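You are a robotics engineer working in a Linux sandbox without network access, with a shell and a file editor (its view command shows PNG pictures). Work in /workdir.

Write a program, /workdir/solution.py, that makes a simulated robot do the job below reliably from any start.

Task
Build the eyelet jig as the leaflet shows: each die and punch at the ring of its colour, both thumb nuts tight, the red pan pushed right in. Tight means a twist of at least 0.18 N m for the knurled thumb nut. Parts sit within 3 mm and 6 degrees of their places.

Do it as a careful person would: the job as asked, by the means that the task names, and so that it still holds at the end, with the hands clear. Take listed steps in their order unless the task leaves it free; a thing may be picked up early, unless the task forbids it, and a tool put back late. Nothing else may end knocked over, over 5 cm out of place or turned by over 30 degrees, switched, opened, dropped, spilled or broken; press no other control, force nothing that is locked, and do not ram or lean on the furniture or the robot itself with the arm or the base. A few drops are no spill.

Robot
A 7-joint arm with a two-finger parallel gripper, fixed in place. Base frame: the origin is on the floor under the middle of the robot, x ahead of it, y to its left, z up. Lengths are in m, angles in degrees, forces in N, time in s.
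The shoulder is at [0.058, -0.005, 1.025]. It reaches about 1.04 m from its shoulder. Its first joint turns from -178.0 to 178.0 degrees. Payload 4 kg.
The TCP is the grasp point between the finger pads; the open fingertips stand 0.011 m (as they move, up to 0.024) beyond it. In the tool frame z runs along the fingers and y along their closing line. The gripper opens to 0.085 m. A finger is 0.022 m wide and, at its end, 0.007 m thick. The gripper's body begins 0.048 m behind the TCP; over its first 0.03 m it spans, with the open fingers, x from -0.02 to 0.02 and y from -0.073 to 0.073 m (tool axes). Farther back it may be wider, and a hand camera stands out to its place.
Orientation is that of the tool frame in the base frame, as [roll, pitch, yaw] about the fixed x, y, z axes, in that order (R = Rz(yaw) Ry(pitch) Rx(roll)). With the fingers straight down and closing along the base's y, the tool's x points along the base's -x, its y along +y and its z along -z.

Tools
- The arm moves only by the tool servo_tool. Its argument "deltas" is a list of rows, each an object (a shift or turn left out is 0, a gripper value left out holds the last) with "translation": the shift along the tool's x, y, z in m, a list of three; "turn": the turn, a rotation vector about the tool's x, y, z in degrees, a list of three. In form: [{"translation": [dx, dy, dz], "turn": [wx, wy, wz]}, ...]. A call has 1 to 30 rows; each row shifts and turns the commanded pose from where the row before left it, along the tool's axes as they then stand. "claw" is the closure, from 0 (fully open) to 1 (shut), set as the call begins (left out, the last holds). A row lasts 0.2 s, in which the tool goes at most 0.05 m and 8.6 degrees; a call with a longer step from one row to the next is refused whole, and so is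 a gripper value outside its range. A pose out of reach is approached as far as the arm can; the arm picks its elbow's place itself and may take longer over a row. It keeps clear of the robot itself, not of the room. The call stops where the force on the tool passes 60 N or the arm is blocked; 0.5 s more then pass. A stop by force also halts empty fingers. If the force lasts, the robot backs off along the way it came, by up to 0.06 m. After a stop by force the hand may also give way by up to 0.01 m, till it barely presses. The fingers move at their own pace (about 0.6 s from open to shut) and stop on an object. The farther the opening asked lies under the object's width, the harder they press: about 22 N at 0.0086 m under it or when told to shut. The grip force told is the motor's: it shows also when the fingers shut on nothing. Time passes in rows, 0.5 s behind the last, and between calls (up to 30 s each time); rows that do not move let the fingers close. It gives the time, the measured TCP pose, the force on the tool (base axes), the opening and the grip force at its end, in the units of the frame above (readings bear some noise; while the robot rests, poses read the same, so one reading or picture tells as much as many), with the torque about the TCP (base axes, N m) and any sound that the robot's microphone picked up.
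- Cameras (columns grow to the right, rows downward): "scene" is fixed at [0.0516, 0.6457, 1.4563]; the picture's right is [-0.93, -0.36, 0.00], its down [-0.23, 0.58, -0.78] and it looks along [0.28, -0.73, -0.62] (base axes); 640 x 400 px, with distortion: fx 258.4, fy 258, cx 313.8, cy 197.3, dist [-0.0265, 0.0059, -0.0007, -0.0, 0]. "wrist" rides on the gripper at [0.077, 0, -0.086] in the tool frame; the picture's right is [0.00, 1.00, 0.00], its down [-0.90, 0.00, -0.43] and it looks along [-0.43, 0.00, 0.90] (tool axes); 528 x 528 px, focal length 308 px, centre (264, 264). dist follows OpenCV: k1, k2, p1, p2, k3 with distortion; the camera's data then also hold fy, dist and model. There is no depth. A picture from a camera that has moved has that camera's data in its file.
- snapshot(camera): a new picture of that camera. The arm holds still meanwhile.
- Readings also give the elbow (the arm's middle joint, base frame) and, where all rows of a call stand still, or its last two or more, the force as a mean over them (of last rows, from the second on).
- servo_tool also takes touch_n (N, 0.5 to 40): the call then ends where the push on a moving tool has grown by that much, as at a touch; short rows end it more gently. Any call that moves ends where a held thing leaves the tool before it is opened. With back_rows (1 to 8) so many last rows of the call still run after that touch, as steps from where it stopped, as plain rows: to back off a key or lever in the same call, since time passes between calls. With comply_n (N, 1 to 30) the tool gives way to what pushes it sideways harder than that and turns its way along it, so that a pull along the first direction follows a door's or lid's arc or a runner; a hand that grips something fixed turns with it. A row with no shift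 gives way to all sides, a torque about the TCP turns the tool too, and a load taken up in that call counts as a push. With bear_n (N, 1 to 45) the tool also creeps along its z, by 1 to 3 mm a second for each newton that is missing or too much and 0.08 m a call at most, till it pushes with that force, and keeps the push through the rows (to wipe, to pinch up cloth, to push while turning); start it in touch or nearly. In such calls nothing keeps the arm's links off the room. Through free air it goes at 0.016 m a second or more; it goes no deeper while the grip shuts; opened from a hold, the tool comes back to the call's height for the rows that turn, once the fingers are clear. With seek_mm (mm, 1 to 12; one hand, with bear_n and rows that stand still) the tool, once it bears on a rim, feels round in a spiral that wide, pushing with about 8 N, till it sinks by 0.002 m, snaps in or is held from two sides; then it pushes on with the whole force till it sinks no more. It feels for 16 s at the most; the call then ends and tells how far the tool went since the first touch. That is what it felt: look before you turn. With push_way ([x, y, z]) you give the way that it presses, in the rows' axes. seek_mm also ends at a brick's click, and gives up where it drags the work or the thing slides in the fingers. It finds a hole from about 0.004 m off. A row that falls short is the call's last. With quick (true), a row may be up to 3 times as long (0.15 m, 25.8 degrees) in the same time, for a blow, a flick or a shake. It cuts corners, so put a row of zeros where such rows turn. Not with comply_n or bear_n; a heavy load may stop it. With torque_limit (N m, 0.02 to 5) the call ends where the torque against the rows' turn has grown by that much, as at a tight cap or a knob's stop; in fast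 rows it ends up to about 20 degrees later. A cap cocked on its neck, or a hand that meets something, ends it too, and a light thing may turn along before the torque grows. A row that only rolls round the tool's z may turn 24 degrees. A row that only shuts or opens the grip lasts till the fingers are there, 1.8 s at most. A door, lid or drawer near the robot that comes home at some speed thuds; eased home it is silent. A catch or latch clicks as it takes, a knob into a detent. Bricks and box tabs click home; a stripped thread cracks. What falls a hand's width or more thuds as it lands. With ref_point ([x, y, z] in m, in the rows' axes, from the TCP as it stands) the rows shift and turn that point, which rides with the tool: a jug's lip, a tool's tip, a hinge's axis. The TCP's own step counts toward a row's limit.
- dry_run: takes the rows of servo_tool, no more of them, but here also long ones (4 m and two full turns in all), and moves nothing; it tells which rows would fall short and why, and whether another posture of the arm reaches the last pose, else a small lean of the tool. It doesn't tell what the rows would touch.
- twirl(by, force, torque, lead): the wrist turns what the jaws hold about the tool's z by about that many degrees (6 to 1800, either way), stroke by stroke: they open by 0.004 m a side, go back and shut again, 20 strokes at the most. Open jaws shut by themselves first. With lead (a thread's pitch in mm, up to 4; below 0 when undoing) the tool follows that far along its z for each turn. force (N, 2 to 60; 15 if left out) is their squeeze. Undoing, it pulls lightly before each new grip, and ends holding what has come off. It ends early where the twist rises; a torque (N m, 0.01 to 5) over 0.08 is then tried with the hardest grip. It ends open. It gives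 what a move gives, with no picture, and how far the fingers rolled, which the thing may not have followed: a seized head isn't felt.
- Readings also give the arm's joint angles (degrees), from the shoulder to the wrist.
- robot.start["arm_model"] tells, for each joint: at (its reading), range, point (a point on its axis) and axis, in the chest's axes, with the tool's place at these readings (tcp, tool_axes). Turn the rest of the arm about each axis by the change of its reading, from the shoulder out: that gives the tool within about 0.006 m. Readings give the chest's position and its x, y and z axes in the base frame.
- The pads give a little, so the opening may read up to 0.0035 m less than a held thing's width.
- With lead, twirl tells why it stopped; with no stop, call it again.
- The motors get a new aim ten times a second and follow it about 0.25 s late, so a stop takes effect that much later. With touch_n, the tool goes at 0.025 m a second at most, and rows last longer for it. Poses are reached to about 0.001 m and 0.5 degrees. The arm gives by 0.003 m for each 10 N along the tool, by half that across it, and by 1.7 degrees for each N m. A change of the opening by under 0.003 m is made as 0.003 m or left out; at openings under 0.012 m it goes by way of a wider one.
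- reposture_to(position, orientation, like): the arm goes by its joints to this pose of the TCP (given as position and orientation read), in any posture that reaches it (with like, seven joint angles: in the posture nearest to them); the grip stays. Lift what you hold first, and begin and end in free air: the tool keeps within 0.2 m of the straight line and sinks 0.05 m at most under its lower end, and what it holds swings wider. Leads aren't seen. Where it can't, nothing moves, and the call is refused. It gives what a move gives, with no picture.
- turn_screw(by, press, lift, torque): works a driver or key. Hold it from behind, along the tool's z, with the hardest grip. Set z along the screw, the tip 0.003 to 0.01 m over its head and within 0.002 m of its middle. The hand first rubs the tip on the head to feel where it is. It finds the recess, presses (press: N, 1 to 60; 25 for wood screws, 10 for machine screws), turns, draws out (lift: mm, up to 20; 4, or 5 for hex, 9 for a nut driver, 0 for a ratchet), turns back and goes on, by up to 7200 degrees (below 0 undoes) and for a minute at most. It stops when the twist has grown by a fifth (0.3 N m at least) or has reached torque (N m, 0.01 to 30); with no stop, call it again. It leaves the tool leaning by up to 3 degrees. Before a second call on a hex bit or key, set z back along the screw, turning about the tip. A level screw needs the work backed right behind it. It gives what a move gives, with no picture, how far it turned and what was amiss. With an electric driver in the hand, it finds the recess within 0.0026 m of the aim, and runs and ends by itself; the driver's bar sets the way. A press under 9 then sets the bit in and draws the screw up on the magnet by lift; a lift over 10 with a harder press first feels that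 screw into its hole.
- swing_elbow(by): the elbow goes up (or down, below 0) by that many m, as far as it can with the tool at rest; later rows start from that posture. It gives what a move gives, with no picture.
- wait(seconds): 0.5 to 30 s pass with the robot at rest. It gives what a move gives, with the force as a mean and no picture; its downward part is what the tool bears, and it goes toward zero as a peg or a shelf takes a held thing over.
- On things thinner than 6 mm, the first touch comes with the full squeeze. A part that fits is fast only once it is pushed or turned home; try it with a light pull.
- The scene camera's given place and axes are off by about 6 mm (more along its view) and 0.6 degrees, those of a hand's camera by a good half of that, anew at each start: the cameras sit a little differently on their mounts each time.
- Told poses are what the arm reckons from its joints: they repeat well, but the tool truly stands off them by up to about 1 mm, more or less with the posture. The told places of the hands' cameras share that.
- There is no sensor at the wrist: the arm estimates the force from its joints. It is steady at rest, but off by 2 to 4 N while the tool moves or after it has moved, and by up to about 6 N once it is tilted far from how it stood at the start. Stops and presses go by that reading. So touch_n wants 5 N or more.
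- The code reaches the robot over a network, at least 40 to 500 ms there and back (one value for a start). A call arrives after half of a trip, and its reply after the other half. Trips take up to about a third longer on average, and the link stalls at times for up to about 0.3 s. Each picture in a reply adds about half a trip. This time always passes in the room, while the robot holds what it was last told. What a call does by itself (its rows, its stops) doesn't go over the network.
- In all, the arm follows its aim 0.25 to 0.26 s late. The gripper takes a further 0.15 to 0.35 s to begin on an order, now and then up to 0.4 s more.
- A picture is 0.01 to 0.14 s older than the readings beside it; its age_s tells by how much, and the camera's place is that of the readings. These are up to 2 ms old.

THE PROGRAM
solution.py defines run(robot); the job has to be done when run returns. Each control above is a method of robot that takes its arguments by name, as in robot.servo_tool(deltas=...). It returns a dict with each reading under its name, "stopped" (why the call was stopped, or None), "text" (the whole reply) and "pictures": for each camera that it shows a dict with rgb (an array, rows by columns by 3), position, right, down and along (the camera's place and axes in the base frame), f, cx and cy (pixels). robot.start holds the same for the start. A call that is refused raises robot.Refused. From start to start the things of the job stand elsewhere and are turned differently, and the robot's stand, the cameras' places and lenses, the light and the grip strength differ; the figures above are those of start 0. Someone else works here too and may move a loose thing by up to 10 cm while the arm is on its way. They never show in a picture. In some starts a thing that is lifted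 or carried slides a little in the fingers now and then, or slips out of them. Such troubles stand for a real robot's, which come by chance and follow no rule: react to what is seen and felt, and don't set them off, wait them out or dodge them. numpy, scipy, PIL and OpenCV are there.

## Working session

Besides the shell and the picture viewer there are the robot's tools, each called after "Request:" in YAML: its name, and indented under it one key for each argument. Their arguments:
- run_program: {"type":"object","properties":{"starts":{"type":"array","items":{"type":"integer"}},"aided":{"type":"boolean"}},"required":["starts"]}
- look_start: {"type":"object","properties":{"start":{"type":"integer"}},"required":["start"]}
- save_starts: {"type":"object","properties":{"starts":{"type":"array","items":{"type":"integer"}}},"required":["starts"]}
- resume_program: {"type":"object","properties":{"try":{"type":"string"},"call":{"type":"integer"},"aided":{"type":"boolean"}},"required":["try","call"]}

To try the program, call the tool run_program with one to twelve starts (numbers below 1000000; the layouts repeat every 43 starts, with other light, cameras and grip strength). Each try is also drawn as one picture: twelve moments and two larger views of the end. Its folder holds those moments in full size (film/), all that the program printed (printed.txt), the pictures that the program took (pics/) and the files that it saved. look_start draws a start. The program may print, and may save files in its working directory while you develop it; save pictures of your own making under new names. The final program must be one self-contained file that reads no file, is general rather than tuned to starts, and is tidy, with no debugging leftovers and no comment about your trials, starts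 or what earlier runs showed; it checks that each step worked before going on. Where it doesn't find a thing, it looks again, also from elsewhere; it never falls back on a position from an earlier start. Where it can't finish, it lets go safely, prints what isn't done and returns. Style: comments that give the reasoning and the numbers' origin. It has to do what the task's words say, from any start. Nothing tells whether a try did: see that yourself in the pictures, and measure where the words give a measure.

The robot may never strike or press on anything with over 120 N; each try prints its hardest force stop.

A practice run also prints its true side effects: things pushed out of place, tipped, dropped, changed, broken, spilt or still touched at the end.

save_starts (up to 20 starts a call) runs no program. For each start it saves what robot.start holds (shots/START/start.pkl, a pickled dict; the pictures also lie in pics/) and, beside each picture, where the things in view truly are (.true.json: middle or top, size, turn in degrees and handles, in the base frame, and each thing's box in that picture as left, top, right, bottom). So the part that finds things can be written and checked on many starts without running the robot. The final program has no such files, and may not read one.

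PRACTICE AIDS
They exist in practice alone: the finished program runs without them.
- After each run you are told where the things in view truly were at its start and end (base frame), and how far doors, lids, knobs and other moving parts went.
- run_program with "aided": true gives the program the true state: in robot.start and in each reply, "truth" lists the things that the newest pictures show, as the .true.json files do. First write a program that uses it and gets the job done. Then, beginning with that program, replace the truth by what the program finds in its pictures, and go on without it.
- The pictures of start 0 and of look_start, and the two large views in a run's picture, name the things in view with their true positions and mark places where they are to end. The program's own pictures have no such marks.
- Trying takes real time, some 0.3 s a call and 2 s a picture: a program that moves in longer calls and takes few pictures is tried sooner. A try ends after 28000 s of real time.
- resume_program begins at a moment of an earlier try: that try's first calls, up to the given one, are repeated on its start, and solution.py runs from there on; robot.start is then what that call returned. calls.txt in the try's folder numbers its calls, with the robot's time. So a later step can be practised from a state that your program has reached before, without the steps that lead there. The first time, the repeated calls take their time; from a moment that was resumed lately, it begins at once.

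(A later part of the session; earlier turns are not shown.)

Request:
run_program:
  starts: [47,48,55,64,67,71,81,68,83,85,45,56]
  aided: true

```text
start 47: the program ran to its end; ended at 61 s after 40 calls; force stops 0; side effects: none; picture: runs/012_start47/film.png
truly, at the start (base frame, m): eyelet jig base middle [0.666, 0.138, 0.787], turned 131.0 degrees; slug pan middle [0.506, 0.251, 0.747], turned 18.0 degrees; brass die middle [0.534, 0.331, 0.75], turned 155.0 degrees; brass punch middle [0.682, 0.34, 0.778], turned -78.0 degrees; black die middle [0.538, 0.373, 0.75], turned -141.0 degrees; black punch middle [0.692, 0.291, 0.778], turned -78.0 degrees; guide bridge middle [0.509, 0.06, 0.748], turned 86.0 degrees; spacer tube middle [0.785, -0.093, 0.755], turned -26.0 degrees; spacer tube middle [0.634, 0.006, 0.755], turned -138.0 degrees; knurled thumb nut middle [0.558, -0.068, 0.747], turned 85.0 degrees; knurled thumb nut middle [0.714, -0.015, 0.747], turned 48.0 degrees; red collar template middle [0.446, 0.529, 0.752], turned -65.0 degrees; large pocket template middle [0.527, 0.53, 0.752], turned 10.0 degrees
truly, at the end (base frame, m): eyelet jig base middle [0.666, 0.138, 0.787], turned 131.0 degrees; slug pan middle [0.506, 0.251, 0.747], turned 18.0 degrees; brass die middle [0.534, 0.331, 0.75], turned 155.0 degrees; brass punch middle [0.682, 0.34, 0.778], turned -78.0 degrees; black die middle [0.538, 0.373, 0.75], turned -141.0 degrees; black punch middle [0.692, 0.291, 0.778], turned -78.0 degrees; guide bridge middle [0.509, 0.06, 0.748], turned 86.0 degrees; spacer tube middle [0.634, 0.006, 0.755], turned -138.0 degrees; knurled thumb nut middle [0.558, -0.068, 0.747], turned 85.0 degrees; eyelet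 jig leaflet middle [0.856, 0.15, 0.88], turned -90.0 degrees; punch block middle [0.661, 0.31, 0.752], turned -78.0 degrees; tension disc middle [0.653, -0.18, 0.761], turned 90.0 degrees; tension disc middle [0.601, -0.18, 0.761], turned 90.0 degrees; tension disc middle [0.549, -0.18, 0.761], turned 90.0 degrees; disc peg board middle [0.627, -0.205, 0.753], turned -90.0 degrees; tension disc middle [0.653, -0.23, 0.758], turned 90.0 degrees

start 48: the program ran to its end; ended at 72 s after 42 calls; force stops 0; side effects: none; picture: runs/012_start48/film.png
truly, at the start (base frame, m): eyelet jig base middle [0.66, 0.0, 0.787], turned -90.0 degrees; slug pan middle [0.508, 0.102, 0.747], turned -17.0 degrees; brass die middle [0.594, 0.128, 0.75], turned 115.0 degrees; brass punch middle [0.834, 0.19, 0.773], turned 40.0 degrees; black die middle [0.584, 0.288, 0.75], turned -134.0 degrees; black punch middle [0.713, 0.177, 0.773], turned -150.0 degrees; guide bridge middle [0.5, -0.101, 0.748], turned -93.0 degrees; spacer tube middle [0.576, -0.169, 0.755], turned -122.0 degrees; spacer tube middle [0.511, -0.234, 0.755], turned -83.0 degrees; knurled thumb nut middle [0.692, -0.13, 0.747], turned -134.0 degrees; knurled thumb nut middle [0.621, -0.161, 0.747], turned 109.0 degrees; punch block middle [0.624, 0.183, 0.752], turned -94.0 degrees; red collar template middle [0.446, 0.379, 0.752], turned -65.0 degrees; large pocket template middle [0.527, 0.38, 0.752], turned 10.0 degrees
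truly, at the end (base frame, m): eyelet jig base middle [0.66, 0.0, 0.787], turned -90.0 degrees; slug pan middle [0.508, 0.102, 0.747], turned -17.0 degrees; brass die middle [0.594, 0.128, 0.75], turned 115.0 degrees; brass punch middle [0.834, 0.19, 0.773], turned 40.0 degrees; black die middle [0.584, 0.288, 0.75], turned -134.0 degrees; black punch middle [0.713, 0.177, 0.773], turned -150.0 degrees; guide bridge middle [0.5, -0.101, 0.748], turned -93.0 degrees; spacer tube middle [0.576, -0.169, 0.755], turned -122.0 degrees; spacer tube middle [0.511, -0.234, 0.755], turned -83.0 degrees; knurled thumb nut middle [0.692, -0.13, 0.747], turned -134.0 degrees; knurled thumb nut middle [0.621, -0.161, 0.747], turned 109.0 degrees; eyelet jig leaflet middle [0.853, -0.057, 0.88], turned -89.0 degrees; punch block middle [0.624, 0.183, 0.752], turned -94.0 degrees; tension disc middle [0.653, -0.33, 0.761], turned 90.0 degrees; tension disc middle [0.705, -0.33, 0.761], turned 90.0 degrees; tension disc middle [0.549, -0.33, 0.761], turned 90.0 degrees

start 55: the program ran to its end; ended at 80 s after 41 calls; force stops 0; side effects: none; picture: runs/012_start55/film.png
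truly, at the start (base frame, m): eyelet jig base middle [0.71, 0.1, 0.787], turned -90.0 degrees; slug pan middle [0.591, 0.18, 0.747], turned 53.0 degrees; brass die middle [0.667, 0.205, 0.75], turned -46.0 degrees; brass punch middle [0.823, 0.335, 0.773], turned 94.0 degrees; black die middle [0.618, 0.324, 0.75], turned 128.0 degrees; black punch middle [0.737, 0.231, 0.778], turned -99.0 degrees; guide bridge middle [0.582, -0.017, 0.748], turned -87.0 degrees; spacer tube middle [0.74, -0.155, 0.755], turned 158.0 degrees; spacer tube middle [0.711, -0.028, 0.755], turned 148.0 degrees; knurled thumb nut middle [0.711, -0.104, 0.747], turned 97.0 degrees; knurled thumb nut middle [0.672, -0.158, 0.747], turned -121.0 degrees; tension disc middle [0.599, -0.23, 0.761], turned 90.0 degrees; tension disc middle [0.651, -0.23, 0.761], turned 90.0 degrees; tension disc middle [0.599, -0.28, 0.758], turned 90.0 degrees; tension disc middle [0.651, -0.28, 0.758], turned 90.0 degrees; tension disc middle [0.703, -0.23, 0.761], turned 90.0 degrees
truly, at the end (base frame, m): eyelet jig base middle [0.71, 0.1, 0.787], turned -90.0 degrees; slug pan middle [0.591, 0.18, 0.747], turned 53.0 degrees; brass die middle [0.667, 0.205, 0.75], turned -46.0 degrees; brass punch middle [0.823, 0.335, 0.773], turned 94.0 degrees; black die middle [0.618, 0.324, 0.75], turned 128.0 degrees; black punch middle [0.737, 0.231, 0.778], turned -99.0 degrees; guide bridge middle [0.582, -0.017, 0.748], turned -87.0 degrees; spacer tube middle [0.74, -0.155, 0.755], turned 158.0 degrees; spacer tube middle [0.711, -0.028, 0.755], turned 148.0 degrees; knurled thumb nut middle [0.711, -0.104, 0.747], turned 97.0 degrees; knurled thumb nut middle [0.672, -0.158, 0.747], turned -121.0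 degrees; eyelet jig leaflet middle [0.87, 0.062, 0.88], turned -90.0 degrees; punch block middle [0.715, 0.26, 0.752], turned -99.0 degrees; tension disc middle [0.703, -0.23, 0.761], turned 90.0 degrees; tension disc middle [0.651, -0.23, 0.761], turned 90.0 degrees; tension disc middle [0.755, -0.23, 0.761], turned 90.0 degrees

start 64: the program ran to its end; ended at 82 s after 39 calls; force stops 0; side effects: none; picture: runs/012_start64/film.png
truly, at the start (base frame, m): eyelet jig base middle [0.732, 0.081, 0.787], turned 93.0 degrees; slug pan middle [0.569, 0.154, 0.747], turned -102.0 degrees; brass die middle [0.61, 0.197, 0.75], turned 169.0 degrees; brass punch middle [0.844, 0.281, 0.773], turned -179.0 degrees; black die middle [0.625, 0.25, 0.75], turned -20.0 degrees; black punch middle [0.748, 0.2, 0.778], turned -90.0 degrees; guide bridge middle [0.583, -0.028, 0.748], turned 110.0 degrees; spacer tube middle [0.721, -0.08, 0.755], turned 22.0 degrees; spacer tube middle [0.697, -0.23, 0.755], turned 84.0 degrees; knurled thumb nut middle [0.704, -0.149, 0.747], turned 160.0 degrees; knurled thumb nut middle [0.644, -0.153, 0.747], turned -157.0 degrees; red collar template middle [0.496, 0.429, 0.752], turned -65.0 degrees; large pocket template middle [0.577, 0.43, 0.752], turned 10.0 degrees
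truly, at the end (base frame, m): eyelet jig base middle [0.732, 0.081, 0.787], turned 93.0 degrees; slug pan middle [0.569, 0.154, 0.747], turned -102.0 degrees; brass die middle [0.61, 0.197, 0.75], turned 169.0 degrees; brass punch middle [0.844, 0.281, 0.773], turned -179.0 degrees; black die middle [0.625, 0.25, 0.75], turned -20.0 degrees; black punch middle [0.748, 0.2, 0.778], turned -90.0 degrees; guide bridge middle [0.583, -0.028, 0.748], turned 110.0 degrees; spacer tube middle [0.721, -0.08, 0.755], turned 22.0 degrees; spacer tube middle [0.697, -0.23, 0.755], turned 84.0 degrees; knurled thumb nut middle [0.704, -0.149, 0.747], turned 160.0 degrees; knurled thumb nut middle [0.644, -0.153, 0.747], turned -157.0 degrees; punch block middle [0.722, 0.225, 0.752], turned -90.0 degrees; eyelet jig leaflet middle [0.891, 0.032, 0.88], turned -90.0 degrees; tension disc middle [0.703, -0.28, 0.761], turned 90.0 degrees; small pocket template middle [0.657, 0.43, 0.752], turned -165.0 degrees; cuff template middle [0.737, 0.43, 0.752], turned -82.0 degrees

start 67: the program ran to its end; ended at 78 s after 43 calls; force stops 0; side effects: none; picture: runs/012_start67/film.png
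truly, at the start (base frame, m): eyelet jig base middle [0.641, 0.131, 0.787], turned 86.0 degrees; slug pan middle [0.466, 0.208, 0.747], turned -13.0 degrees; brass die middle [0.527, 0.251, 0.75], turned -80.0 degrees; brass punch middle [0.687, 0.325, 0.773], turned 141.0 degrees; black die middle [0.521, 0.339, 0.75], turned -150.0 degrees; black punch middle [0.595, 0.255, 0.773], turned 149.0 degrees; guide bridge middle [0.481, -0.036, 0.748], turned -88.0 degrees; spacer tube middle [0.532, -0.043, 0.755], turned 94.0 degrees; spacer tube middle [0.466, 0.117, 0.755], turned 124.0 degrees; knurled thumb nut middle [0.661, -0.029, 0.747], turned -79.0 degrees; knurled thumb nut middle [0.605, -0.123, 0.747], turned -50.0 degrees; tension disc middle [0.499, -0.23, 0.758], turned 90.0 degrees; tension disc middle [0.551, -0.23, 0.758], turned 90.0 degrees; tension disc middle [0.499, -0.18, 0.761], turned 90.0 degrees; tension disc middle [0.551, -0.18, 0.761], turned 90.0 degrees; tension disc middle [0.603, -0.23, 0.758], turned 90.0 degrees
truly, at the end (base frame, m): eyelet jig base middle [0.641, 0.131, 0.787], turned 86.0 degrees; slug pan middle [0.466, 0.208, 0.747], turned -13.0 degrees; brass die middle [0.527, 0.251, 0.75], turned -80.0 degrees; brass punch middle [0.687, 0.325, 0.773], turned 141.0 degrees; black die middle [0.521, 0.339, 0.75], turned -150.0 degrees; black punch middle [0.595, 0.255, 0.773], turned 149.0 degrees; guide bridge middle [0.481, -0.036, 0.748], turned -88.0 degrees; spacer tube middle [0.532, -0.043, 0.755], turned 94.0 degrees; spacer tube middle [0.466, 0.117, 0.755], turned 124.0 degrees; knurled thumb nut middle [0.661, -0.029, 0.747], turned -79.0 degrees; knurled thumb nut middle [0.605, -0.123, 0.747], turned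 -50.0 degrees; eyelet jig leaflet middle [0.805, 0.164, 0.88], turned -88.0 degrees; punch block middle [0.632, 0.336, 0.752], turned -94.0 degrees; tension disc middle [0.603, -0.18, 0.761], turned 90.0 degrees; tension disc middle [0.655, -0.18, 0.761], turned 90.0 degrees; tension disc middle [0.551, -0.18, 0.761], turned 90.0 degrees

start 71: the program ran to its end; ended at 62 s after 40 calls; force stops 0; side effects: none; picture: runs/012_start71/film.png
truly, at the start (base frame, m): eyelet jig base middle [0.66, 0.1, 0.787], turned -90.0 degrees; slug pan middle [0.531, 0.163, 0.747], turned -71.0 degrees; brass die middle [0.547, 0.169, 0.755], turned 150.0 degrees; brass punch middle [0.668, 0.345, 0.773], turned -20.0 degrees; black die middle [0.601, 0.278, 0.75], turned -34.0 degrees; black punch middle [0.676, 0.215, 0.773], turned -179.0 degrees; guide bridge middle [0.522, -0.087, 0.748], turned 77.0 degrees; spacer tube middle [0.58, 0.069, 0.755], turned -12.0 degrees; spacer tube middle [0.684, -0.035, 0.755], turned -50.0 degrees; knurled thumb nut middle [0.513, 0.056, 0.747], turned 30.0 degrees; knurled thumb nut middle [0.673, -0.132, 0.747], turned -175.0 degrees; tension disc middle [0.549, -0.28, 0.758], turned 90.0 degrees; tension disc middle [0.549, -0.23, 0.761], turned 90.0 degrees; tension disc middle [0.601, -0.28, 0.758], turned 90.0 degrees; tension disc middle [0.601, -0.23, 0.761], turned 90.0 degrees; eyelet bar middle [0.562, -0.46, 0.75], turned -88.0 degrees
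truly, at the end (base frame, m): eyelet jig base middle [0.66, 0.1, 0.787], turned -90.0 degrees; slug pan middle [0.531, 0.163, 0.747], turned -71.0 degrees; brass die middle [0.547, 0.169, 0.755], turned 150.0 degrees; brass punch middle [0.668, 0.345, 0.773], turned -20.0 degrees; black die middle [0.601, 0.278, 0.75], turned -34.0 degrees; black punch middle [0.676, 0.215, 0.773], turned -179.0 degrees; guide bridge middle [0.522, -0.087, 0.748], turned 77.0 degrees; spacer tube middle [0.58, 0.069, 0.755], turned -12.0 degrees; spacer tube middle [0.684, -0.035, 0.755], turned -50.0 degrees; knurled thumb nut middle [0.513, 0.056, 0.747], turned 30.0 degrees; knurled thumb nut middle [0.673, -0.132, 0.747], turned -175.0 degrees; eyelet jig leaflet middle [0.846, 0.073, 0.88], turned -91.0 degrees; punch block middle [0.672, 0.275, 0.752], turned -90.0 degrees; tension disc middle [0.653, -0.23, 0.761], turned 90.0 degrees; tension disc middle [0.601, -0.23, 0.761], turned 90.0 degrees; tension disc middle [0.705, -0.23, 0.761], turned 90.0 degrees

start 81: the program ran to its end; ended at 71 s after 40 calls; force stops 0; side effects: none; picture: runs/012_start81/film.png
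truly, at the start (base frame, m): eyelet jig base middle [0.61, 0.2, 0.787], turned -90.0 degrees; slug pan middle [0.497, 0.311, 0.747], turned -81.0 degrees; brass die middle [0.525, 0.333, 0.754], turned -175.0 degrees; brass punch middle [0.699, 0.334, 0.773], turned -80.0 degrees; black die middle [0.586, 0.437, 0.75], turned 28.0 degrees; black punch middle [0.689, 0.244, 0.773], turned -78.0 degrees; guide bridge middle [0.509, 0.113, 0.748], turned 92.0 degrees; spacer tube middle [0.692, 0.081, 0.755], turned 171.0 degrees; spacer tube middle [0.694, 0.152, 0.755], turned -19.0 degrees; knurled thumb nut middle [0.62, 0.035, 0.747], turned -83.0 degrees; knurled thumb nut middle [0.509, -0.012, 0.747], turned 139.0 degrees; tension disc middle [0.499, -0.13, 0.761], turned 90.0 degrees; tension disc middle [0.499, -0.18, 0.758], turned 90.0 degrees; tension disc middle [0.551, -0.13, 0.761], turned 90.0 degrees; tension disc middle [0.551, -0.18, 0.758], turned 90.0 degrees; tension disc middle [0.603, -0.13, 0.761], turned 90.0 degrees
truly, at the end (base frame, m): eyelet jig base middle [0.61, 0.2, 0.787], turned -90.0 degrees; slug pan middle [0.497, 0.311, 0.747], turned -81.0 degrees; brass die middle [0.525, 0.333, 0.754], turned -175.0 degrees; brass punch middle [0.699, 0.334, 0.773], turned -80.0 degrees; black die middle [0.586, 0.437, 0.75], turned 28.0 degrees; black punch middle [0.689, 0.244, 0.773], turned -78.0 degrees; guide bridge middle [0.509, 0.113, 0.748], turned 92.0 degrees; spacer tube middle [0.692, 0.081, 0.755], turned 171.0 degrees; spacer tube middle [0.694, 0.152, 0.755], turned -19.0 degrees; knurled thumb nut middle [0.62, 0.035, 0.747], turned -83.0 degrees; knurled thumb nut middle [0.509, -0.012, 0.747], turned 139.0 degrees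; eyelet jig leaflet middle [0.809, 0.229, 0.88], turned -90.0 degrees; punch block middle [0.622, 0.375, 0.752], turned -90.0 degrees; tension disc middle [0.603, -0.13, 0.761], turned 90.0 degrees; tension disc middle [0.551, -0.13, 0.761], turned 90.0 degrees; tension disc middle [0.655, -0.13, 0.761], turned 90.0 degrees

start 68: the program ran to its end; ended at 67 s after 41 calls; force stops 0; side effects: none; picture: runs/012_start68/film.png
truly, at the start (base frame, m): eyelet jig base middle [0.71, 0.05, 0.787], turned -90.0 degrees; slug pan middle [0.594, 0.107, 0.747], turned -83.0 degrees; brass die middle [0.652, 0.233, 0.75], turned -118.0 degrees; brass punch middle [0.864, 0.271, 0.773], turned 164.0 degrees; black die middle [0.702, 0.284, 0.75], turned -18.0 degrees; black punch middle [0.748, 0.2, 0.778], turned -90.0 degrees; guide bridge middle [0.615, -0.038, 0.748], turned -79.0 degrees; spacer tube middle [0.535, -0.157, 0.755], turned -124.0 degrees; spacer tube middle [0.723, -0.139, 0.755], turned -126.0 degrees; knurled thumb nut middle [0.646, -0.169, 0.747], turned -58.0 degrees; knurled thumb nut middle [0.775, -0.212, 0.747], turned 126.0 degrees; red collar template middle [0.497, 0.429, 0.752], turned -65.0 degrees; large pocket template middle [0.577, 0.43, 0.752], turned 10.0 degrees; small pocket template middle [0.657, 0.43, 0.752], turned -165.0 degrees; placket template middle [0.487, 0.635, 0.752], turned 82.0 degrees; punch block middle [0.722, 0.225, 0.752], turned -90.0 degrees
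truly, at the end (base frame, m): eyelet jig base middle [0.71, 0.05, 0.787], turned -90.0 degrees; slug pan middle [0.594, 0.107, 0.747], turned -83.0 degrees; brass die middle [0.652, 0.233, 0.75], turned -118.0 degrees; black die middle [0.702, 0.284, 0.75], turned -18.0 degrees; black punch middle [0.748, 0.2, 0.778], turned -90.0 degrees; guide bridge middle [0.615, -0.038, 0.748], turned -79.0 degrees; spacer tube middle [0.535, -0.157, 0.755], turned -124.0 degrees; spacer tube middle [0.723, -0.139, 0.755], turned -126.0 degrees; knurled thumb nut middle [0.646, -0.169, 0.747], turned -58.0 degrees; knurled thumb nut middle [0.775, -0.212, 0.747], turned 126.0 degrees; eyelet jig leaflet middle [0.909, -0.002, 0.88], turned -89.0 degrees; punch block middle [0.722, 0.225, 0.752], turned -90.0 degrees; tension disc middle [0.703, -0.28, 0.761], turned 90.0 degrees; tension disc middle [0.651, -0.28, 0.761], turned 90.0 degrees; tension disc middle [0.755, -0.28, 0.761], turned 90.0 degrees; tension disc middle [0.599, -0.28, 0.761], turned 90.0 degrees

start 83: the program ran to its end; ended at 61 s after 40 calls; force stops 0; side effects: none; picture: runs/012_start83/film.png
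truly, at the start (base frame, m): eyelet jig base middle [0.68, 0.116, 0.787], turned -91.0 degrees; slug pan middle [0.552, 0.134, 0.747], turned -144.0 degrees; brass die middle [0.548, 0.184, 0.75], turned 72.0 degrees; brass punch middle [0.694, 0.333, 0.773], turned -170.0 degrees; black die middle [0.623, 0.343, 0.75], turned -64.0 degrees; black punch middle [0.699, 0.248, 0.778], turned -88.0 degrees; guide bridge middle [0.519, -0.112, 0.748], turned 71.0 degrees; spacer tube middle [0.835, -0.179, 0.755], turned 81.0 degrees; spacer tube middle [0.776, -0.143, 0.755], turned -126.0 degrees; knurled thumb nut middle [0.526, 0.025, 0.747], turned -25.0 degrees; knurled thumb nut middle [0.673, -0.049, 0.747], turned -42.0 degrees; tension disc middle [0.549, -0.23, 0.761], turned 90.0 degrees; tension disc middle [0.549, -0.28, 0.758], turned 90.0 degrees; tension disc middle [0.601, -0.23, 0.761], turned 90.0 degrees; tension disc middle [0.601, -0.28, 0.758], turned 90.0 degrees; tension disc middle [0.653, -0.23, 0.761], turned 90.0 degrees
truly, at the end (base frame, m): eyelet jig base middle [0.68, 0.116, 0.787], turned -91.0 degrees; slug pan middle [0.552, 0.134, 0.747], turned -144.0 degrees; brass die middle [0.548, 0.184, 0.75], turned 72.0 degrees; brass punch middle [0.694, 0.333, 0.773], turned -170.0 degrees; black die middle [0.623, 0.343, 0.75], turned -64.0 degrees; black punch middle [0.699, 0.248, 0.778], turned -88.0 degrees; guide bridge middle [0.519, -0.112, 0.748], turned 71.0 degrees; spacer tube middle [0.835, -0.179, 0.755], turned 81.0 degrees; spacer tube middle [0.776, -0.143, 0.755], turned -126.0 degrees; knurled thumb nut middle [0.526, 0.025, 0.747], turned -25.0 degrees; knurled thumb nut middle [0.673, -0.049, 0.747], turned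 -42.0 degrees; eyelet jig leaflet middle [0.839, 0.104, 0.88], turned -90.0 degrees; punch block middle [0.672, 0.272, 0.752], turned -88.0 degrees; tension disc middle [0.601, -0.23, 0.761], turned 90.0 degrees; tension disc middle [0.549, -0.23, 0.761], turned 90.0 degrees; cuff template middle [0.687, 0.48, 0.752], turned -82.0 degrees

start 85: the program ran to its end; ended at 74 s after 39 calls; force stops 0; side effects: none; picture: runs/012_start85/film.png
truly, at the start (base frame, m): eyelet jig base middle [0.66, 0.2, 0.787], turned -90.0 degrees; slug pan middle [0.538, 0.337, 0.747], turned 167.0 degrees; brass die middle [0.626, 0.329, 0.763], turned -89.0 degrees; brass punch middle [0.709, 0.433, 0.773], turned 63.0 degrees; black die middle [0.598, 0.434, 0.75], turned -57.0 degrees; black punch middle [0.678, 0.33, 0.778], turned -89.0 degrees; guide bridge middle [0.518, 0.109, 0.748], turned 110.0 degrees; spacer tube middle [0.741, 0.371, 0.755], turned -99.0 degrees; spacer tube middle [0.628, -0.007, 0.755], turned -129.0 degrees; knurled thumb nut middle [0.707, 0.005, 0.747], turned 162.0 degrees; knurled thumb nut middle [0.565, -0.032, 0.747], turned -65.0 degrees; tension disc middle [0.549, -0.13, 0.761], turned 90.0 degrees; tension disc middle [0.601, -0.13, 0.761], turned 90.0 degrees; tension disc middle [0.549, -0.18, 0.758], turned 90.0 degrees; tension disc middle [0.653, -0.13, 0.761], turned 90.0 degrees; tension disc middle [0.601, -0.18, 0.758], turned 90.0 degrees
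truly, at the end (base frame, m): eyelet jig base middle [0.66, 0.2, 0.787], turned -90.0 degrees; slug pan middle [0.538, 0.337, 0.747], turned 167.0 degrees; brass die middle [0.626, 0.329, 0.763], turned -89.0 degrees; brass punch middle [0.709, 0.433, 0.773], turned 63.0 degrees; black die middle [0.598, 0.434, 0.75], turned -57.0 degrees; black punch middle [0.678, 0.33, 0.778], turned -89.0 degrees; guide bridge middle [0.518, 0.109, 0.748], turned 110.0 degrees; spacer tube middle [0.741, 0.371, 0.755], turned -99.0 degrees; spacer tube middle [0.628, -0.007, 0.755], turned -129.0 degrees; knurled thumb nut middle [0.707, 0.005, 0.747], turned 162.0 degrees; knurled thumb nut middle [0.565, -0.032, 0.747], turned -65.0 degrees; eyelet jig leaflet middle [0.859, 0.198, 0.88], turned -90.0 degrees; punch block middle [0.651, 0.354, 0.752], turned -89.0 degrees; tension disc middle [0.653, -0.13, 0.761], turned 90.0 degrees; tension disc middle [0.705, -0.13, 0.761], turned 90.0 degrees; tension disc middle [0.601, -0.13, 0.761], turned 90.0 degrees

start 45: the program ran to its end; ended at 71 s after 41 calls; force stops 0; side effects: none; picture: runs/012_start45/film.png
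truly, at the start (base frame, m): eyelet jig base middle [0.631, 0.069, 0.787], turned -81.0 degrees; slug pan middle [0.513, 0.133, 0.747], turned -177.0 degrees; brass die middle [0.617, 0.2, 0.763], turned -81.0 degrees; brass punch middle [0.661, 0.257, 0.778], turned -81.0 degrees; black die middle [0.57, 0.337, 0.75], turned 133.0 degrees; black punch middle [0.669, 0.208, 0.778], turned -81.0 degrees; guide bridge middle [0.519, -0.074, 0.748], turned -94.0 degrees; spacer tube middle [0.573, -0.073, 0.755], turned 22.0 degrees; spacer tube middle [0.486, 0.041, 0.755], turned -88.0 degrees; knurled thumb nut middle [0.642, -0.112, 0.747], turned 42.0 degrees; knurled thumb nut middle [0.582, -0.127, 0.747], turned -26.0 degrees; tension disc middle [0.549, -0.23, 0.761], turned 90.0 degrees; tension disc middle [0.601, -0.23, 0.761], turned 90.0 degrees; tension disc middle [0.549, -0.28, 0.758], turned 90.0 degrees; tension disc middle [0.653, -0.23, 0.761], turned 90.0 degrees; tension disc middle [0.601, -0.28, 0.758], turned 90.0 degrees
truly, at the end (base frame, m): eyelet jig base middle [0.631, 0.069, 0.787], turned -81.0 degrees; slug pan middle [0.513, 0.133, 0.747], turned -177.0 degrees; brass die middle [0.617, 0.2, 0.763], turned -81.0 degrees; brass punch middle [0.661, 0.257, 0.778], turned -81.0 degrees; black die middle [0.57, 0.337, 0.75], turned 133.0 degrees; black punch middle [0.669, 0.208, 0.778], turned -81.0 degrees; guide bridge middle [0.519, -0.074, 0.748], turned -94.0 degrees; spacer tube middle [0.573, -0.073, 0.755], turned 22.0 degrees; spacer tube middle [0.486, 0.041, 0.755], turned -88.0 degrees; knurled thumb nut middle [0.642, -0.112, 0.747], turned 42.0 degrees; knurled thumb nut middle [0.582, -0.127, 0.747], turned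 -26.0 degrees; punch block middle [0.639, 0.228, 0.752], turned -81.0 degrees; eyelet jig leaflet middle [0.836, 0.069, 0.88], turned -89.0 degrees; tension disc middle [0.601, -0.23, 0.761], turned 90.0 degrees; tension disc middle [0.653, -0.23, 0.761], turned 90.0 degrees; tension disc middle [0.549, -0.23, 0.761], turned 90.0 degrees

start 56: the program ran to its end; ended at 73 s after 41 calls; force stops 0; side effects: none; picture: runs/012_start56/film.png
truly, at the start (base frame, m): eyelet jig base middle [0.56, 0.2, 0.787], turned -90.0 degrees; slug pan middle [0.396, 0.278, 0.747], turned -23.0 degrees; brass die middle [0.48, 0.299, 0.75], turned 93.0 degrees; brass punch middle [0.594, 0.376, 0.773], turned 15.0 degrees; black die middle [0.446, 0.452, 0.75], turned -59.0 degrees; black punch middle [0.573, 0.334, 0.773], turned 2.0 degrees; guide bridge middle [0.422, 0.066, 0.748], turned -83.0 degrees; spacer tube middle [0.475, 0.225, 0.755], turned -178.0 degrees; spacer tube middle [0.589, 0.03, 0.755], turned -120.0 degrees; knurled thumb nut middle [0.478, 0.028, 0.747], turned -20.0 degrees; knurled thumb nut middle [0.539, 0.077, 0.747], turned 122.0 degrees; tension disc middle [0.449, -0.18, 0.758], turned 90.0 degrees; tension disc middle [0.449, -0.13, 0.761], turned 90.0 degrees; tension disc middle [0.501, -0.18, 0.758], turned 90.0 degrees; tension disc middle [0.501, -0.13, 0.761], turned 90.0 degrees; tension disc middle [0.553, -0.18, 0.758], turned 90.0 degrees
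truly, at the end (base frame, m): eyelet jig base middle [0.56, 0.2, 0.787], turned -90.0 degrees; slug pan middle [0.396, 0.278, 0.747], turned -23.0 degrees; brass die middle [0.48, 0.299, 0.75], turned 93.0 degrees; brass punch middle [0.594, 0.376, 0.773], turned 15.0 degrees; black die middle [0.446, 0.452, 0.75], turned -59.0 degrees; black punch middle [0.573, 0.334, 0.773], turned 2.0 degrees; guide bridge middle [0.422, 0.066, 0.748], turned -83.0 degrees; spacer tube middle [0.475, 0.225, 0.755], turned -178.0 degrees; spacer tube middle [0.589, 0.03, 0.755], turned -120.0 degrees; knurled thumb nut middle [0.478, 0.028, 0.747], turned -20.0 degrees; knurled thumb nut middle [0.539, 0.077, 0.747], turned 122.0 degrees; eyelet jig leaflet middle [0.756, 0.2, 0.88], turned -90.0 degrees; punch block middle [0.498, 0.394, 0.752], turned -93.0 degrees; tension disc middle [0.553, -0.13, 0.761], turned 90.0 degrees; tension disc middle [0.605, -0.13, 0.761], turned 90.0 degrees; tension disc middle [0.501, -0.13, 0.761], turned 90.0 degrees
```

```bash
cd /workdir && ls && wc -l src/*.py && cat build.sh
```

```text
build.sh
dev.py
exp1.py
kin0.py
lib0.py
mont.py
mount1.npy
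pics
runs
shots
sol.py
solution.py
src
start0
t1.py
t2.py
tab.py
tri.py
x_data.py
  203 src/a_base.py
   67 src/b_kit.py
  173 src/c_view.py
  151 src/e_arm.py
  594 total
#!/bin/bash
cd /workdir; cat src/[a-z]_*.py > sol.py; cp sol.py solution.py
if [ -n "$1" ]; then cat "$1" >> solution.py; fi
```

```bash
cd /workdir && cat src/a_base.py src/b_kit.py
```

```text
import math

import cv2
import numpy as np
from scipy import ndimage
from scipy.spatial.transform import Rotation

MM = 0.001
UP = np.array([0.0, 0.0, 1.0])


# ---------------------------------------------------------------------------
# Geometry
# ---------------------------------------------------------------------------

def rot(axis, degrees):
    """Rotation matrix about axis 0, 1 or 2."""
    c, s = math.cos(math.radians(degrees)), math.sin(math.radians(degrees))
    i, j = (axis + 1) % 3, (axis + 2) % 3
    m = np.eye(3)
    m[i, i], m[i, j], m[j, i], m[j, j] = c, -s, s, c
    return m


def turned(vector):
    """Rotation matrix of a rotation vector in radians."""
    return cv2.Rodrigues(np.array(vector, float))[0]


def turn_of(matrix):
    return Rotation.from_matrix(matrix).as_rotvec()


def wrap(degrees):
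    return (degrees + 180.0) % 360.0 - 180.0


def bearing(vector):
    return math.degrees(math.atan2(vector[1], vector[0]))


def level(degrees):
    """The level unit vector of a bearing."""
    return rot(2, degrees)[:, 0]


def norm(vector):
    return float(np.linalg.norm(vector))


def tool_frame(heading, tilt=0.0):
    """Fingers down with the camera toward `heading`; a positive tilt raises the camera."""
    return rot(2, heading) @ rot(1, -tilt) @ np.diag([1.0, -1.0, -1.0])


def lattice(*axes):
    """All combinations of the values given for each axis, one to a row."""
    return np.stack(np.meshgrid(*axes, indexing="ij"), -1).reshape(-1, len(axes)).astype(float)


def spread(reach, step):
    count = int(round(reach / step))
    return np.arange(-count, count + 1) * step


class Shape:
    """A rigid body made of upright cylinders and boxes, with the edges that a camera sees.

    Sizes are given in mm. A cylinder is (x, y, radius, z0, z1), a box (x0, x1, y0, y1, z0, z1),
    a ring (x, y, radius, z) and a line its two ends.
    """

    def __init__(self, cylinders=(), boxes=(), rings=(), lines=(), step=2.0):
        self.cylinders = np.array(cylinders, float).reshape(-1, 5) * MM
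        self.boxes = np.array(boxes, float).reshape(-1, 3, 2) * MM
        self.step = step * MM
        points, tangents = [np.zeros((0, 3))], [np.zeros((0, 3))]
        for x, y, radius, z in rings:
            a = np.linspace(0, 2 * np.pi, max(16, int(2 * np.pi * radius / step)), endpoint=False)
            points.append(np.c_[x + radius * np.cos(a), y + radius * np.sin(a), 0 * a + z] * MM)
            tangents.append(np.c_[-np.sin(a), np.cos(a), 0 * a])
        for ends in lines:
            a, b = np.array(ends, float) * MM
            count = max(2, int(norm(b - a) / self.step))
            points.append(a + np.outer((np.arange(count) + 0.5) / count, b - a))
            tangents.append(np.tile((b - a) / norm(b - a), (count, 1)))
        self.points, self.tangents = np.vstack(points), np.vstack(tangents)
        self.skin = self._skin()
        low, high = self.skin.min(0), self.skin.max(0)
        self.middle, self.radius = (low + high) / 2, norm(high - low) / 2

    def _skin(self):
        """Points on the surface, close enough together to stand for the body in a clash test."""
        points = []
        a = np.linspace(0, 2 * np.pi, 12, endpoint=False)
        for x, y, radius, z0, z1 in self.cylinders:
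            for z in np.linspace(z0, z1, 2 + int((z1 - z0) / max(radius, 8 * MM))):
                points.append(np.c_[x + radius * np.cos(a), y + radius * np.sin(a), 0 * a + z])
        for box in self.boxes:
            grid = lattice(*[np.linspace(lo, hi, 2 + int((hi - lo) / (9 * MM))) for lo, hi in box])
            points.append(grid[(np.isclose(grid, box[:, 0]) | np.isclose(grid, box[:, 1])).any(1)])
        return np.vstack(points)

    def edges(self, eye):
        """Edge points and their directions, with the cylinders' outlines as seen from `eye`."""
        points, tangents = [self.points], [self.tangents]
        for x, y, radius, z0, z1 in self.cylinders:
            away = math.hypot(eye[0] - x, eye[1] - y)
            if away > 3 * radius:
                count = max(2, int((z1 - z0) / self.step))
                z = z0 + (z1 - z0) * (np.arange(count) + 0.5) / count
                for side in (-1, 1):
                    a = math.atan2(eye[1] - y, eye[0] - x) + side * math.acos(radius / away)
                    points.append(np.c_[0 * z + x + radius * math.cos(a),
                                        0 * z + y + radius * math.sin(a), z])
                    tangents.append(np.tile(UP, (count, 1)))
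        return np.vstack(points), np.vstack(tangents)

    def hides(self, points, eye, grow):
        """Which sight lines from the points to the eye pass through the body, grown by `grow`."""
        ray = eye - points
        ray[np.abs(ray) < 1e-9] = 1e-9
        hidden = np.zeros(len(points), bool)
        for box in self.boxes:
            a, b = (box[:, 0] - grow - points) / ray, (box[:, 1] + grow - points) / ray
            hidden |= np.maximum(np.minimum(a, b).max(1), 0) < np.maximum(a, b).min(1)
        square = (ray[:, :2] ** 2).sum(1)
        for x, y, radius, z0, z1 in self.cylinders:
            off = points[:, :2] - (x, y)
            nearest = -(off * ray[:, :2]).sum(1) / square
            half = nearest ** 2 - ((off ** 2).sum(1) - (radius + grow) ** 2) / square
            half = np.sqrt(np.maximum(half, 0))
            a, b = (z0 - grow - points[:, 2]) / ray[:, 2], (z1 + grow - points[:, 2]) / ray[:, 2]
            enter = np.maximum(np.maximum(np.minimum(a, b), nearest - half), 0)
            hidden |= enter < np.minimum(np.maximum(a, b), nearest + half)
        return hidden

    def distance(self, points):
        """Distance of each point from the body; below zero inside it."""
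        best = np.full(len(points), np.inf)
        for box in self.boxes:
            out = np.maximum(box[:, 0] - points, points - box[:, 1])
            outside = np.sqrt((np.maximum(out, 0) ** 2).sum(1))
            best = np.minimum(best, outside + np.minimum(out.max(1), 0))
        for x, y, radius, z0, z1 in self.cylinders:
            side = np.hypot(points[:, 0] - x, points[:, 1] - y) - radius
            end = np.maximum(z0 - points[:, 2], points[:, 2] - z1)
            outside = np.hypot(np.maximum(side, 0), np.maximum(end, 0))
            best = np.minimum(best, outside + np.minimum(np.maximum(side, end), 0))
        return best


def box_lines(x0, x1, y0, y1, z0, z1, trim=1.5):
    """The twelve edges of a box, short of its corners by `trim`."""
    lines = [((x0 + trim, y, z), (x1 - trim, y, z)) for y in (y0, y1) for z in (z0, z1)]
    lines += [((x, y0 + trim, z), (x, y1 - trim, z)) for x in (x0, x1) for z in (z0, z1)]
    if z1 - z0 > 4 * trim:
        lines += [((x, y, z0 + trim), (x, y, z1 - trim)) for x in (x0, x1) for y in (y0, y1)]
    return lines


def lathed(sections, rings=()):
    """A round part from its (radius, z0, z1) sections and further (radius, z) rings."""
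    rims = [(radius, z) for radius, z0, z1 in sections for z in (z0, z1)]
    return Shape(cylinders=[(0, 0, *section) for section in sections],
                 rings=[(0, 0, *ring) for ring in rims + list(rings)], step=1.5)


class Thing:
    """A shape at a pose. Its origin is the middle of its foot when it stands upright."""

    def __init__(self, kind, p, R=None, colour=None):
        self.kind, self.colour = kind, colour
        self.shape = SHAPES[kind]
        self.p, self.R = np.array(p, float), np.eye(3) if R is None else R

    def __str__(self):
        return f"{self.colour} {self.kind}" if self.kind in ("die", "punch") else self.kind

    def at(self, p, R=None):
        return Thing(self.kind, p, self.R if R is None else R, self.colour)

    def world(self, points):
        return np.asarray(points) @ self.R.T + self.p

    def local(self, points):
        return (np.asarray(points) - self.p) @ self.R

    @property
    def middle(self):
        return self.world(self.shape.middle)

    @property
    def skin(self):
        return self.world(self.shape.skin)

    @property
    def yaw(self):
        return bearing(self.R[:, 0])

    @property
    def tilt(self):
        return math.degrees(math.acos(np.clip(self.R[2, 2], -1, 1)))


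# ---------------------------------------------------------------------------
# The kit. All sizes (mm) are measured on the parts.
# ---------------------------------------------------------------------------

# The base's x runs along its studs, from the brass ring to the black one; the pan's slot opens
# toward -y, behind an apron that is level with the slot's floor.
BASE_TOP, STUD_TOP, STUD_X, RING_X, SLOT_FACE, APRON_TOP = 36, 94, 66, 19, -37.5, 5
BASE_BODY = (-85, 85, -37.5, 37.5, 0, BASE_TOP)
APRON = (-34, 34, -62, -37.5, 0, APRON_TOP)
# The pan's origin is under the middle of its tray, its handle points toward -y.
TRAY = (-29, 29, -31, 31, 0, 14.5)
HANDLE = (-5.7, 5.7, -55.7, -31, 0, 14)
BRIDGE = (-82, 82, -14, 14, 0, 16)
BLOCK = (-44, 44, -46, 46, 0, 24)

SHAPES = {
    "base": Shape(
        cylinders=[(x, 0, *section) for x in (-STUD_X, STUD_X)
                   for section in ((4.7, BASE_TOP, 82), (3.1, 82, STUD_TOP))],
        boxes=[BASE_BODY, APRON],
        rings=[(x, 0, radius, BASE_TOP) for x in (-RING_X, RING_X) for radius in (16.6, 7.0)],
        lines=box_lines(*BASE_BODY) + box_lines(*APRON), step=3.0),
    "pan": Shape(
        boxes=[(-29, 29, -31, 31, 0, 2), (-29, -27, -31, 31, 0, 14.5), (27, 29, -31, 31, 0, 14.5),
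               (-29, 29, -31, -29, 0, 14.5), (-29, 29, 29, 31, 0, 14.5), HANDLE],
        lines=box_lines(*TRAY, trim=4) + box_lines(*HANDLE)),
    "bridge": Shape(
        boxes=[BRIDGE], lines=box_lines(*BRIDGE), step=3.0,
        rings=[(side * x, 0, radius, z) for side in (-1, 1) for z in (0, 16)
               for x, radius in ((STUD_X, 5.15), (RING_X, 6.0))]),
    "block": Shape(boxes=[BLOCK], lines=box_lines(*BLOCK), step=3.0),
    "die": lathed([(6.4, 0, 11), (10.8, 11, 20.7)], rings=[(2.6, 20.7)]),
    "punch": lathed([(5.4, 0, 52.5), (9.8, 52.5, 63.5)]),
    "spacer": lathed([(9.2, 0, 29.8)], rings=[(5.35, 0), (5.35, 29.8)]),
    "nut": lathed([(8, 0, 5), (12.7, 5, 14)], rings=[(4.3, 0), (4.3, 14)]),
}

# The hand, in the tool frame. The pads end 24 mm beyond the TCP when shut and swing back on
# 57 mm links to 11 mm when open (the robot's data); the rest is measured from the side.
PAD_HALF = 11 * MM
OPEN = 0.085


def fingertip(width):
    swing = max(width / 2 - 0.0063, 0.0)
    return 0.024 - 0.057 + math.sqrt(0.057 ** 2 - swing ** 2)


def finger_boxes(width):
    """Boxes (mm) round the fingers and their links at an opening."""
    inner, tip = width / 2 / MM, fingertip(width) / MM
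    steps = [(11, 7.5, tip - 9, tip), (11, 13.5, tip - 28, tip - 9), (15, 17, tip - 42, tip - 28),
             (19, 31, tip - 56, tip - 42)]
    boxes = [(-x, x, *sorted((side * inner, side * (inner + thick))), z0, z1)
             for x, thick, z0, z1 in steps for side in (-1, 1)]
    span = min(75, inner + 48)
    boxes += [(-19, 19, *sorted((side * inner, side * span)), -48, tip - 56) for side in (-1, 1)]
    return boxes + [(-20, 20, -75, 75, -95, -48)]


def hand_shape(width):
    """The whole hand up to the wrist joint, with the camera and the fittings beside it."""
    fittings = [(62, 102, -18, 18, -125, -76), (35, 88, -46, 46, -178, -132),
                (-57, -35, -20, 20, -137, -83)]
    return Shape(boxes=finger_boxes(width) + fittings, cylinders=[(0, 0, 47, -340, -90)])
```

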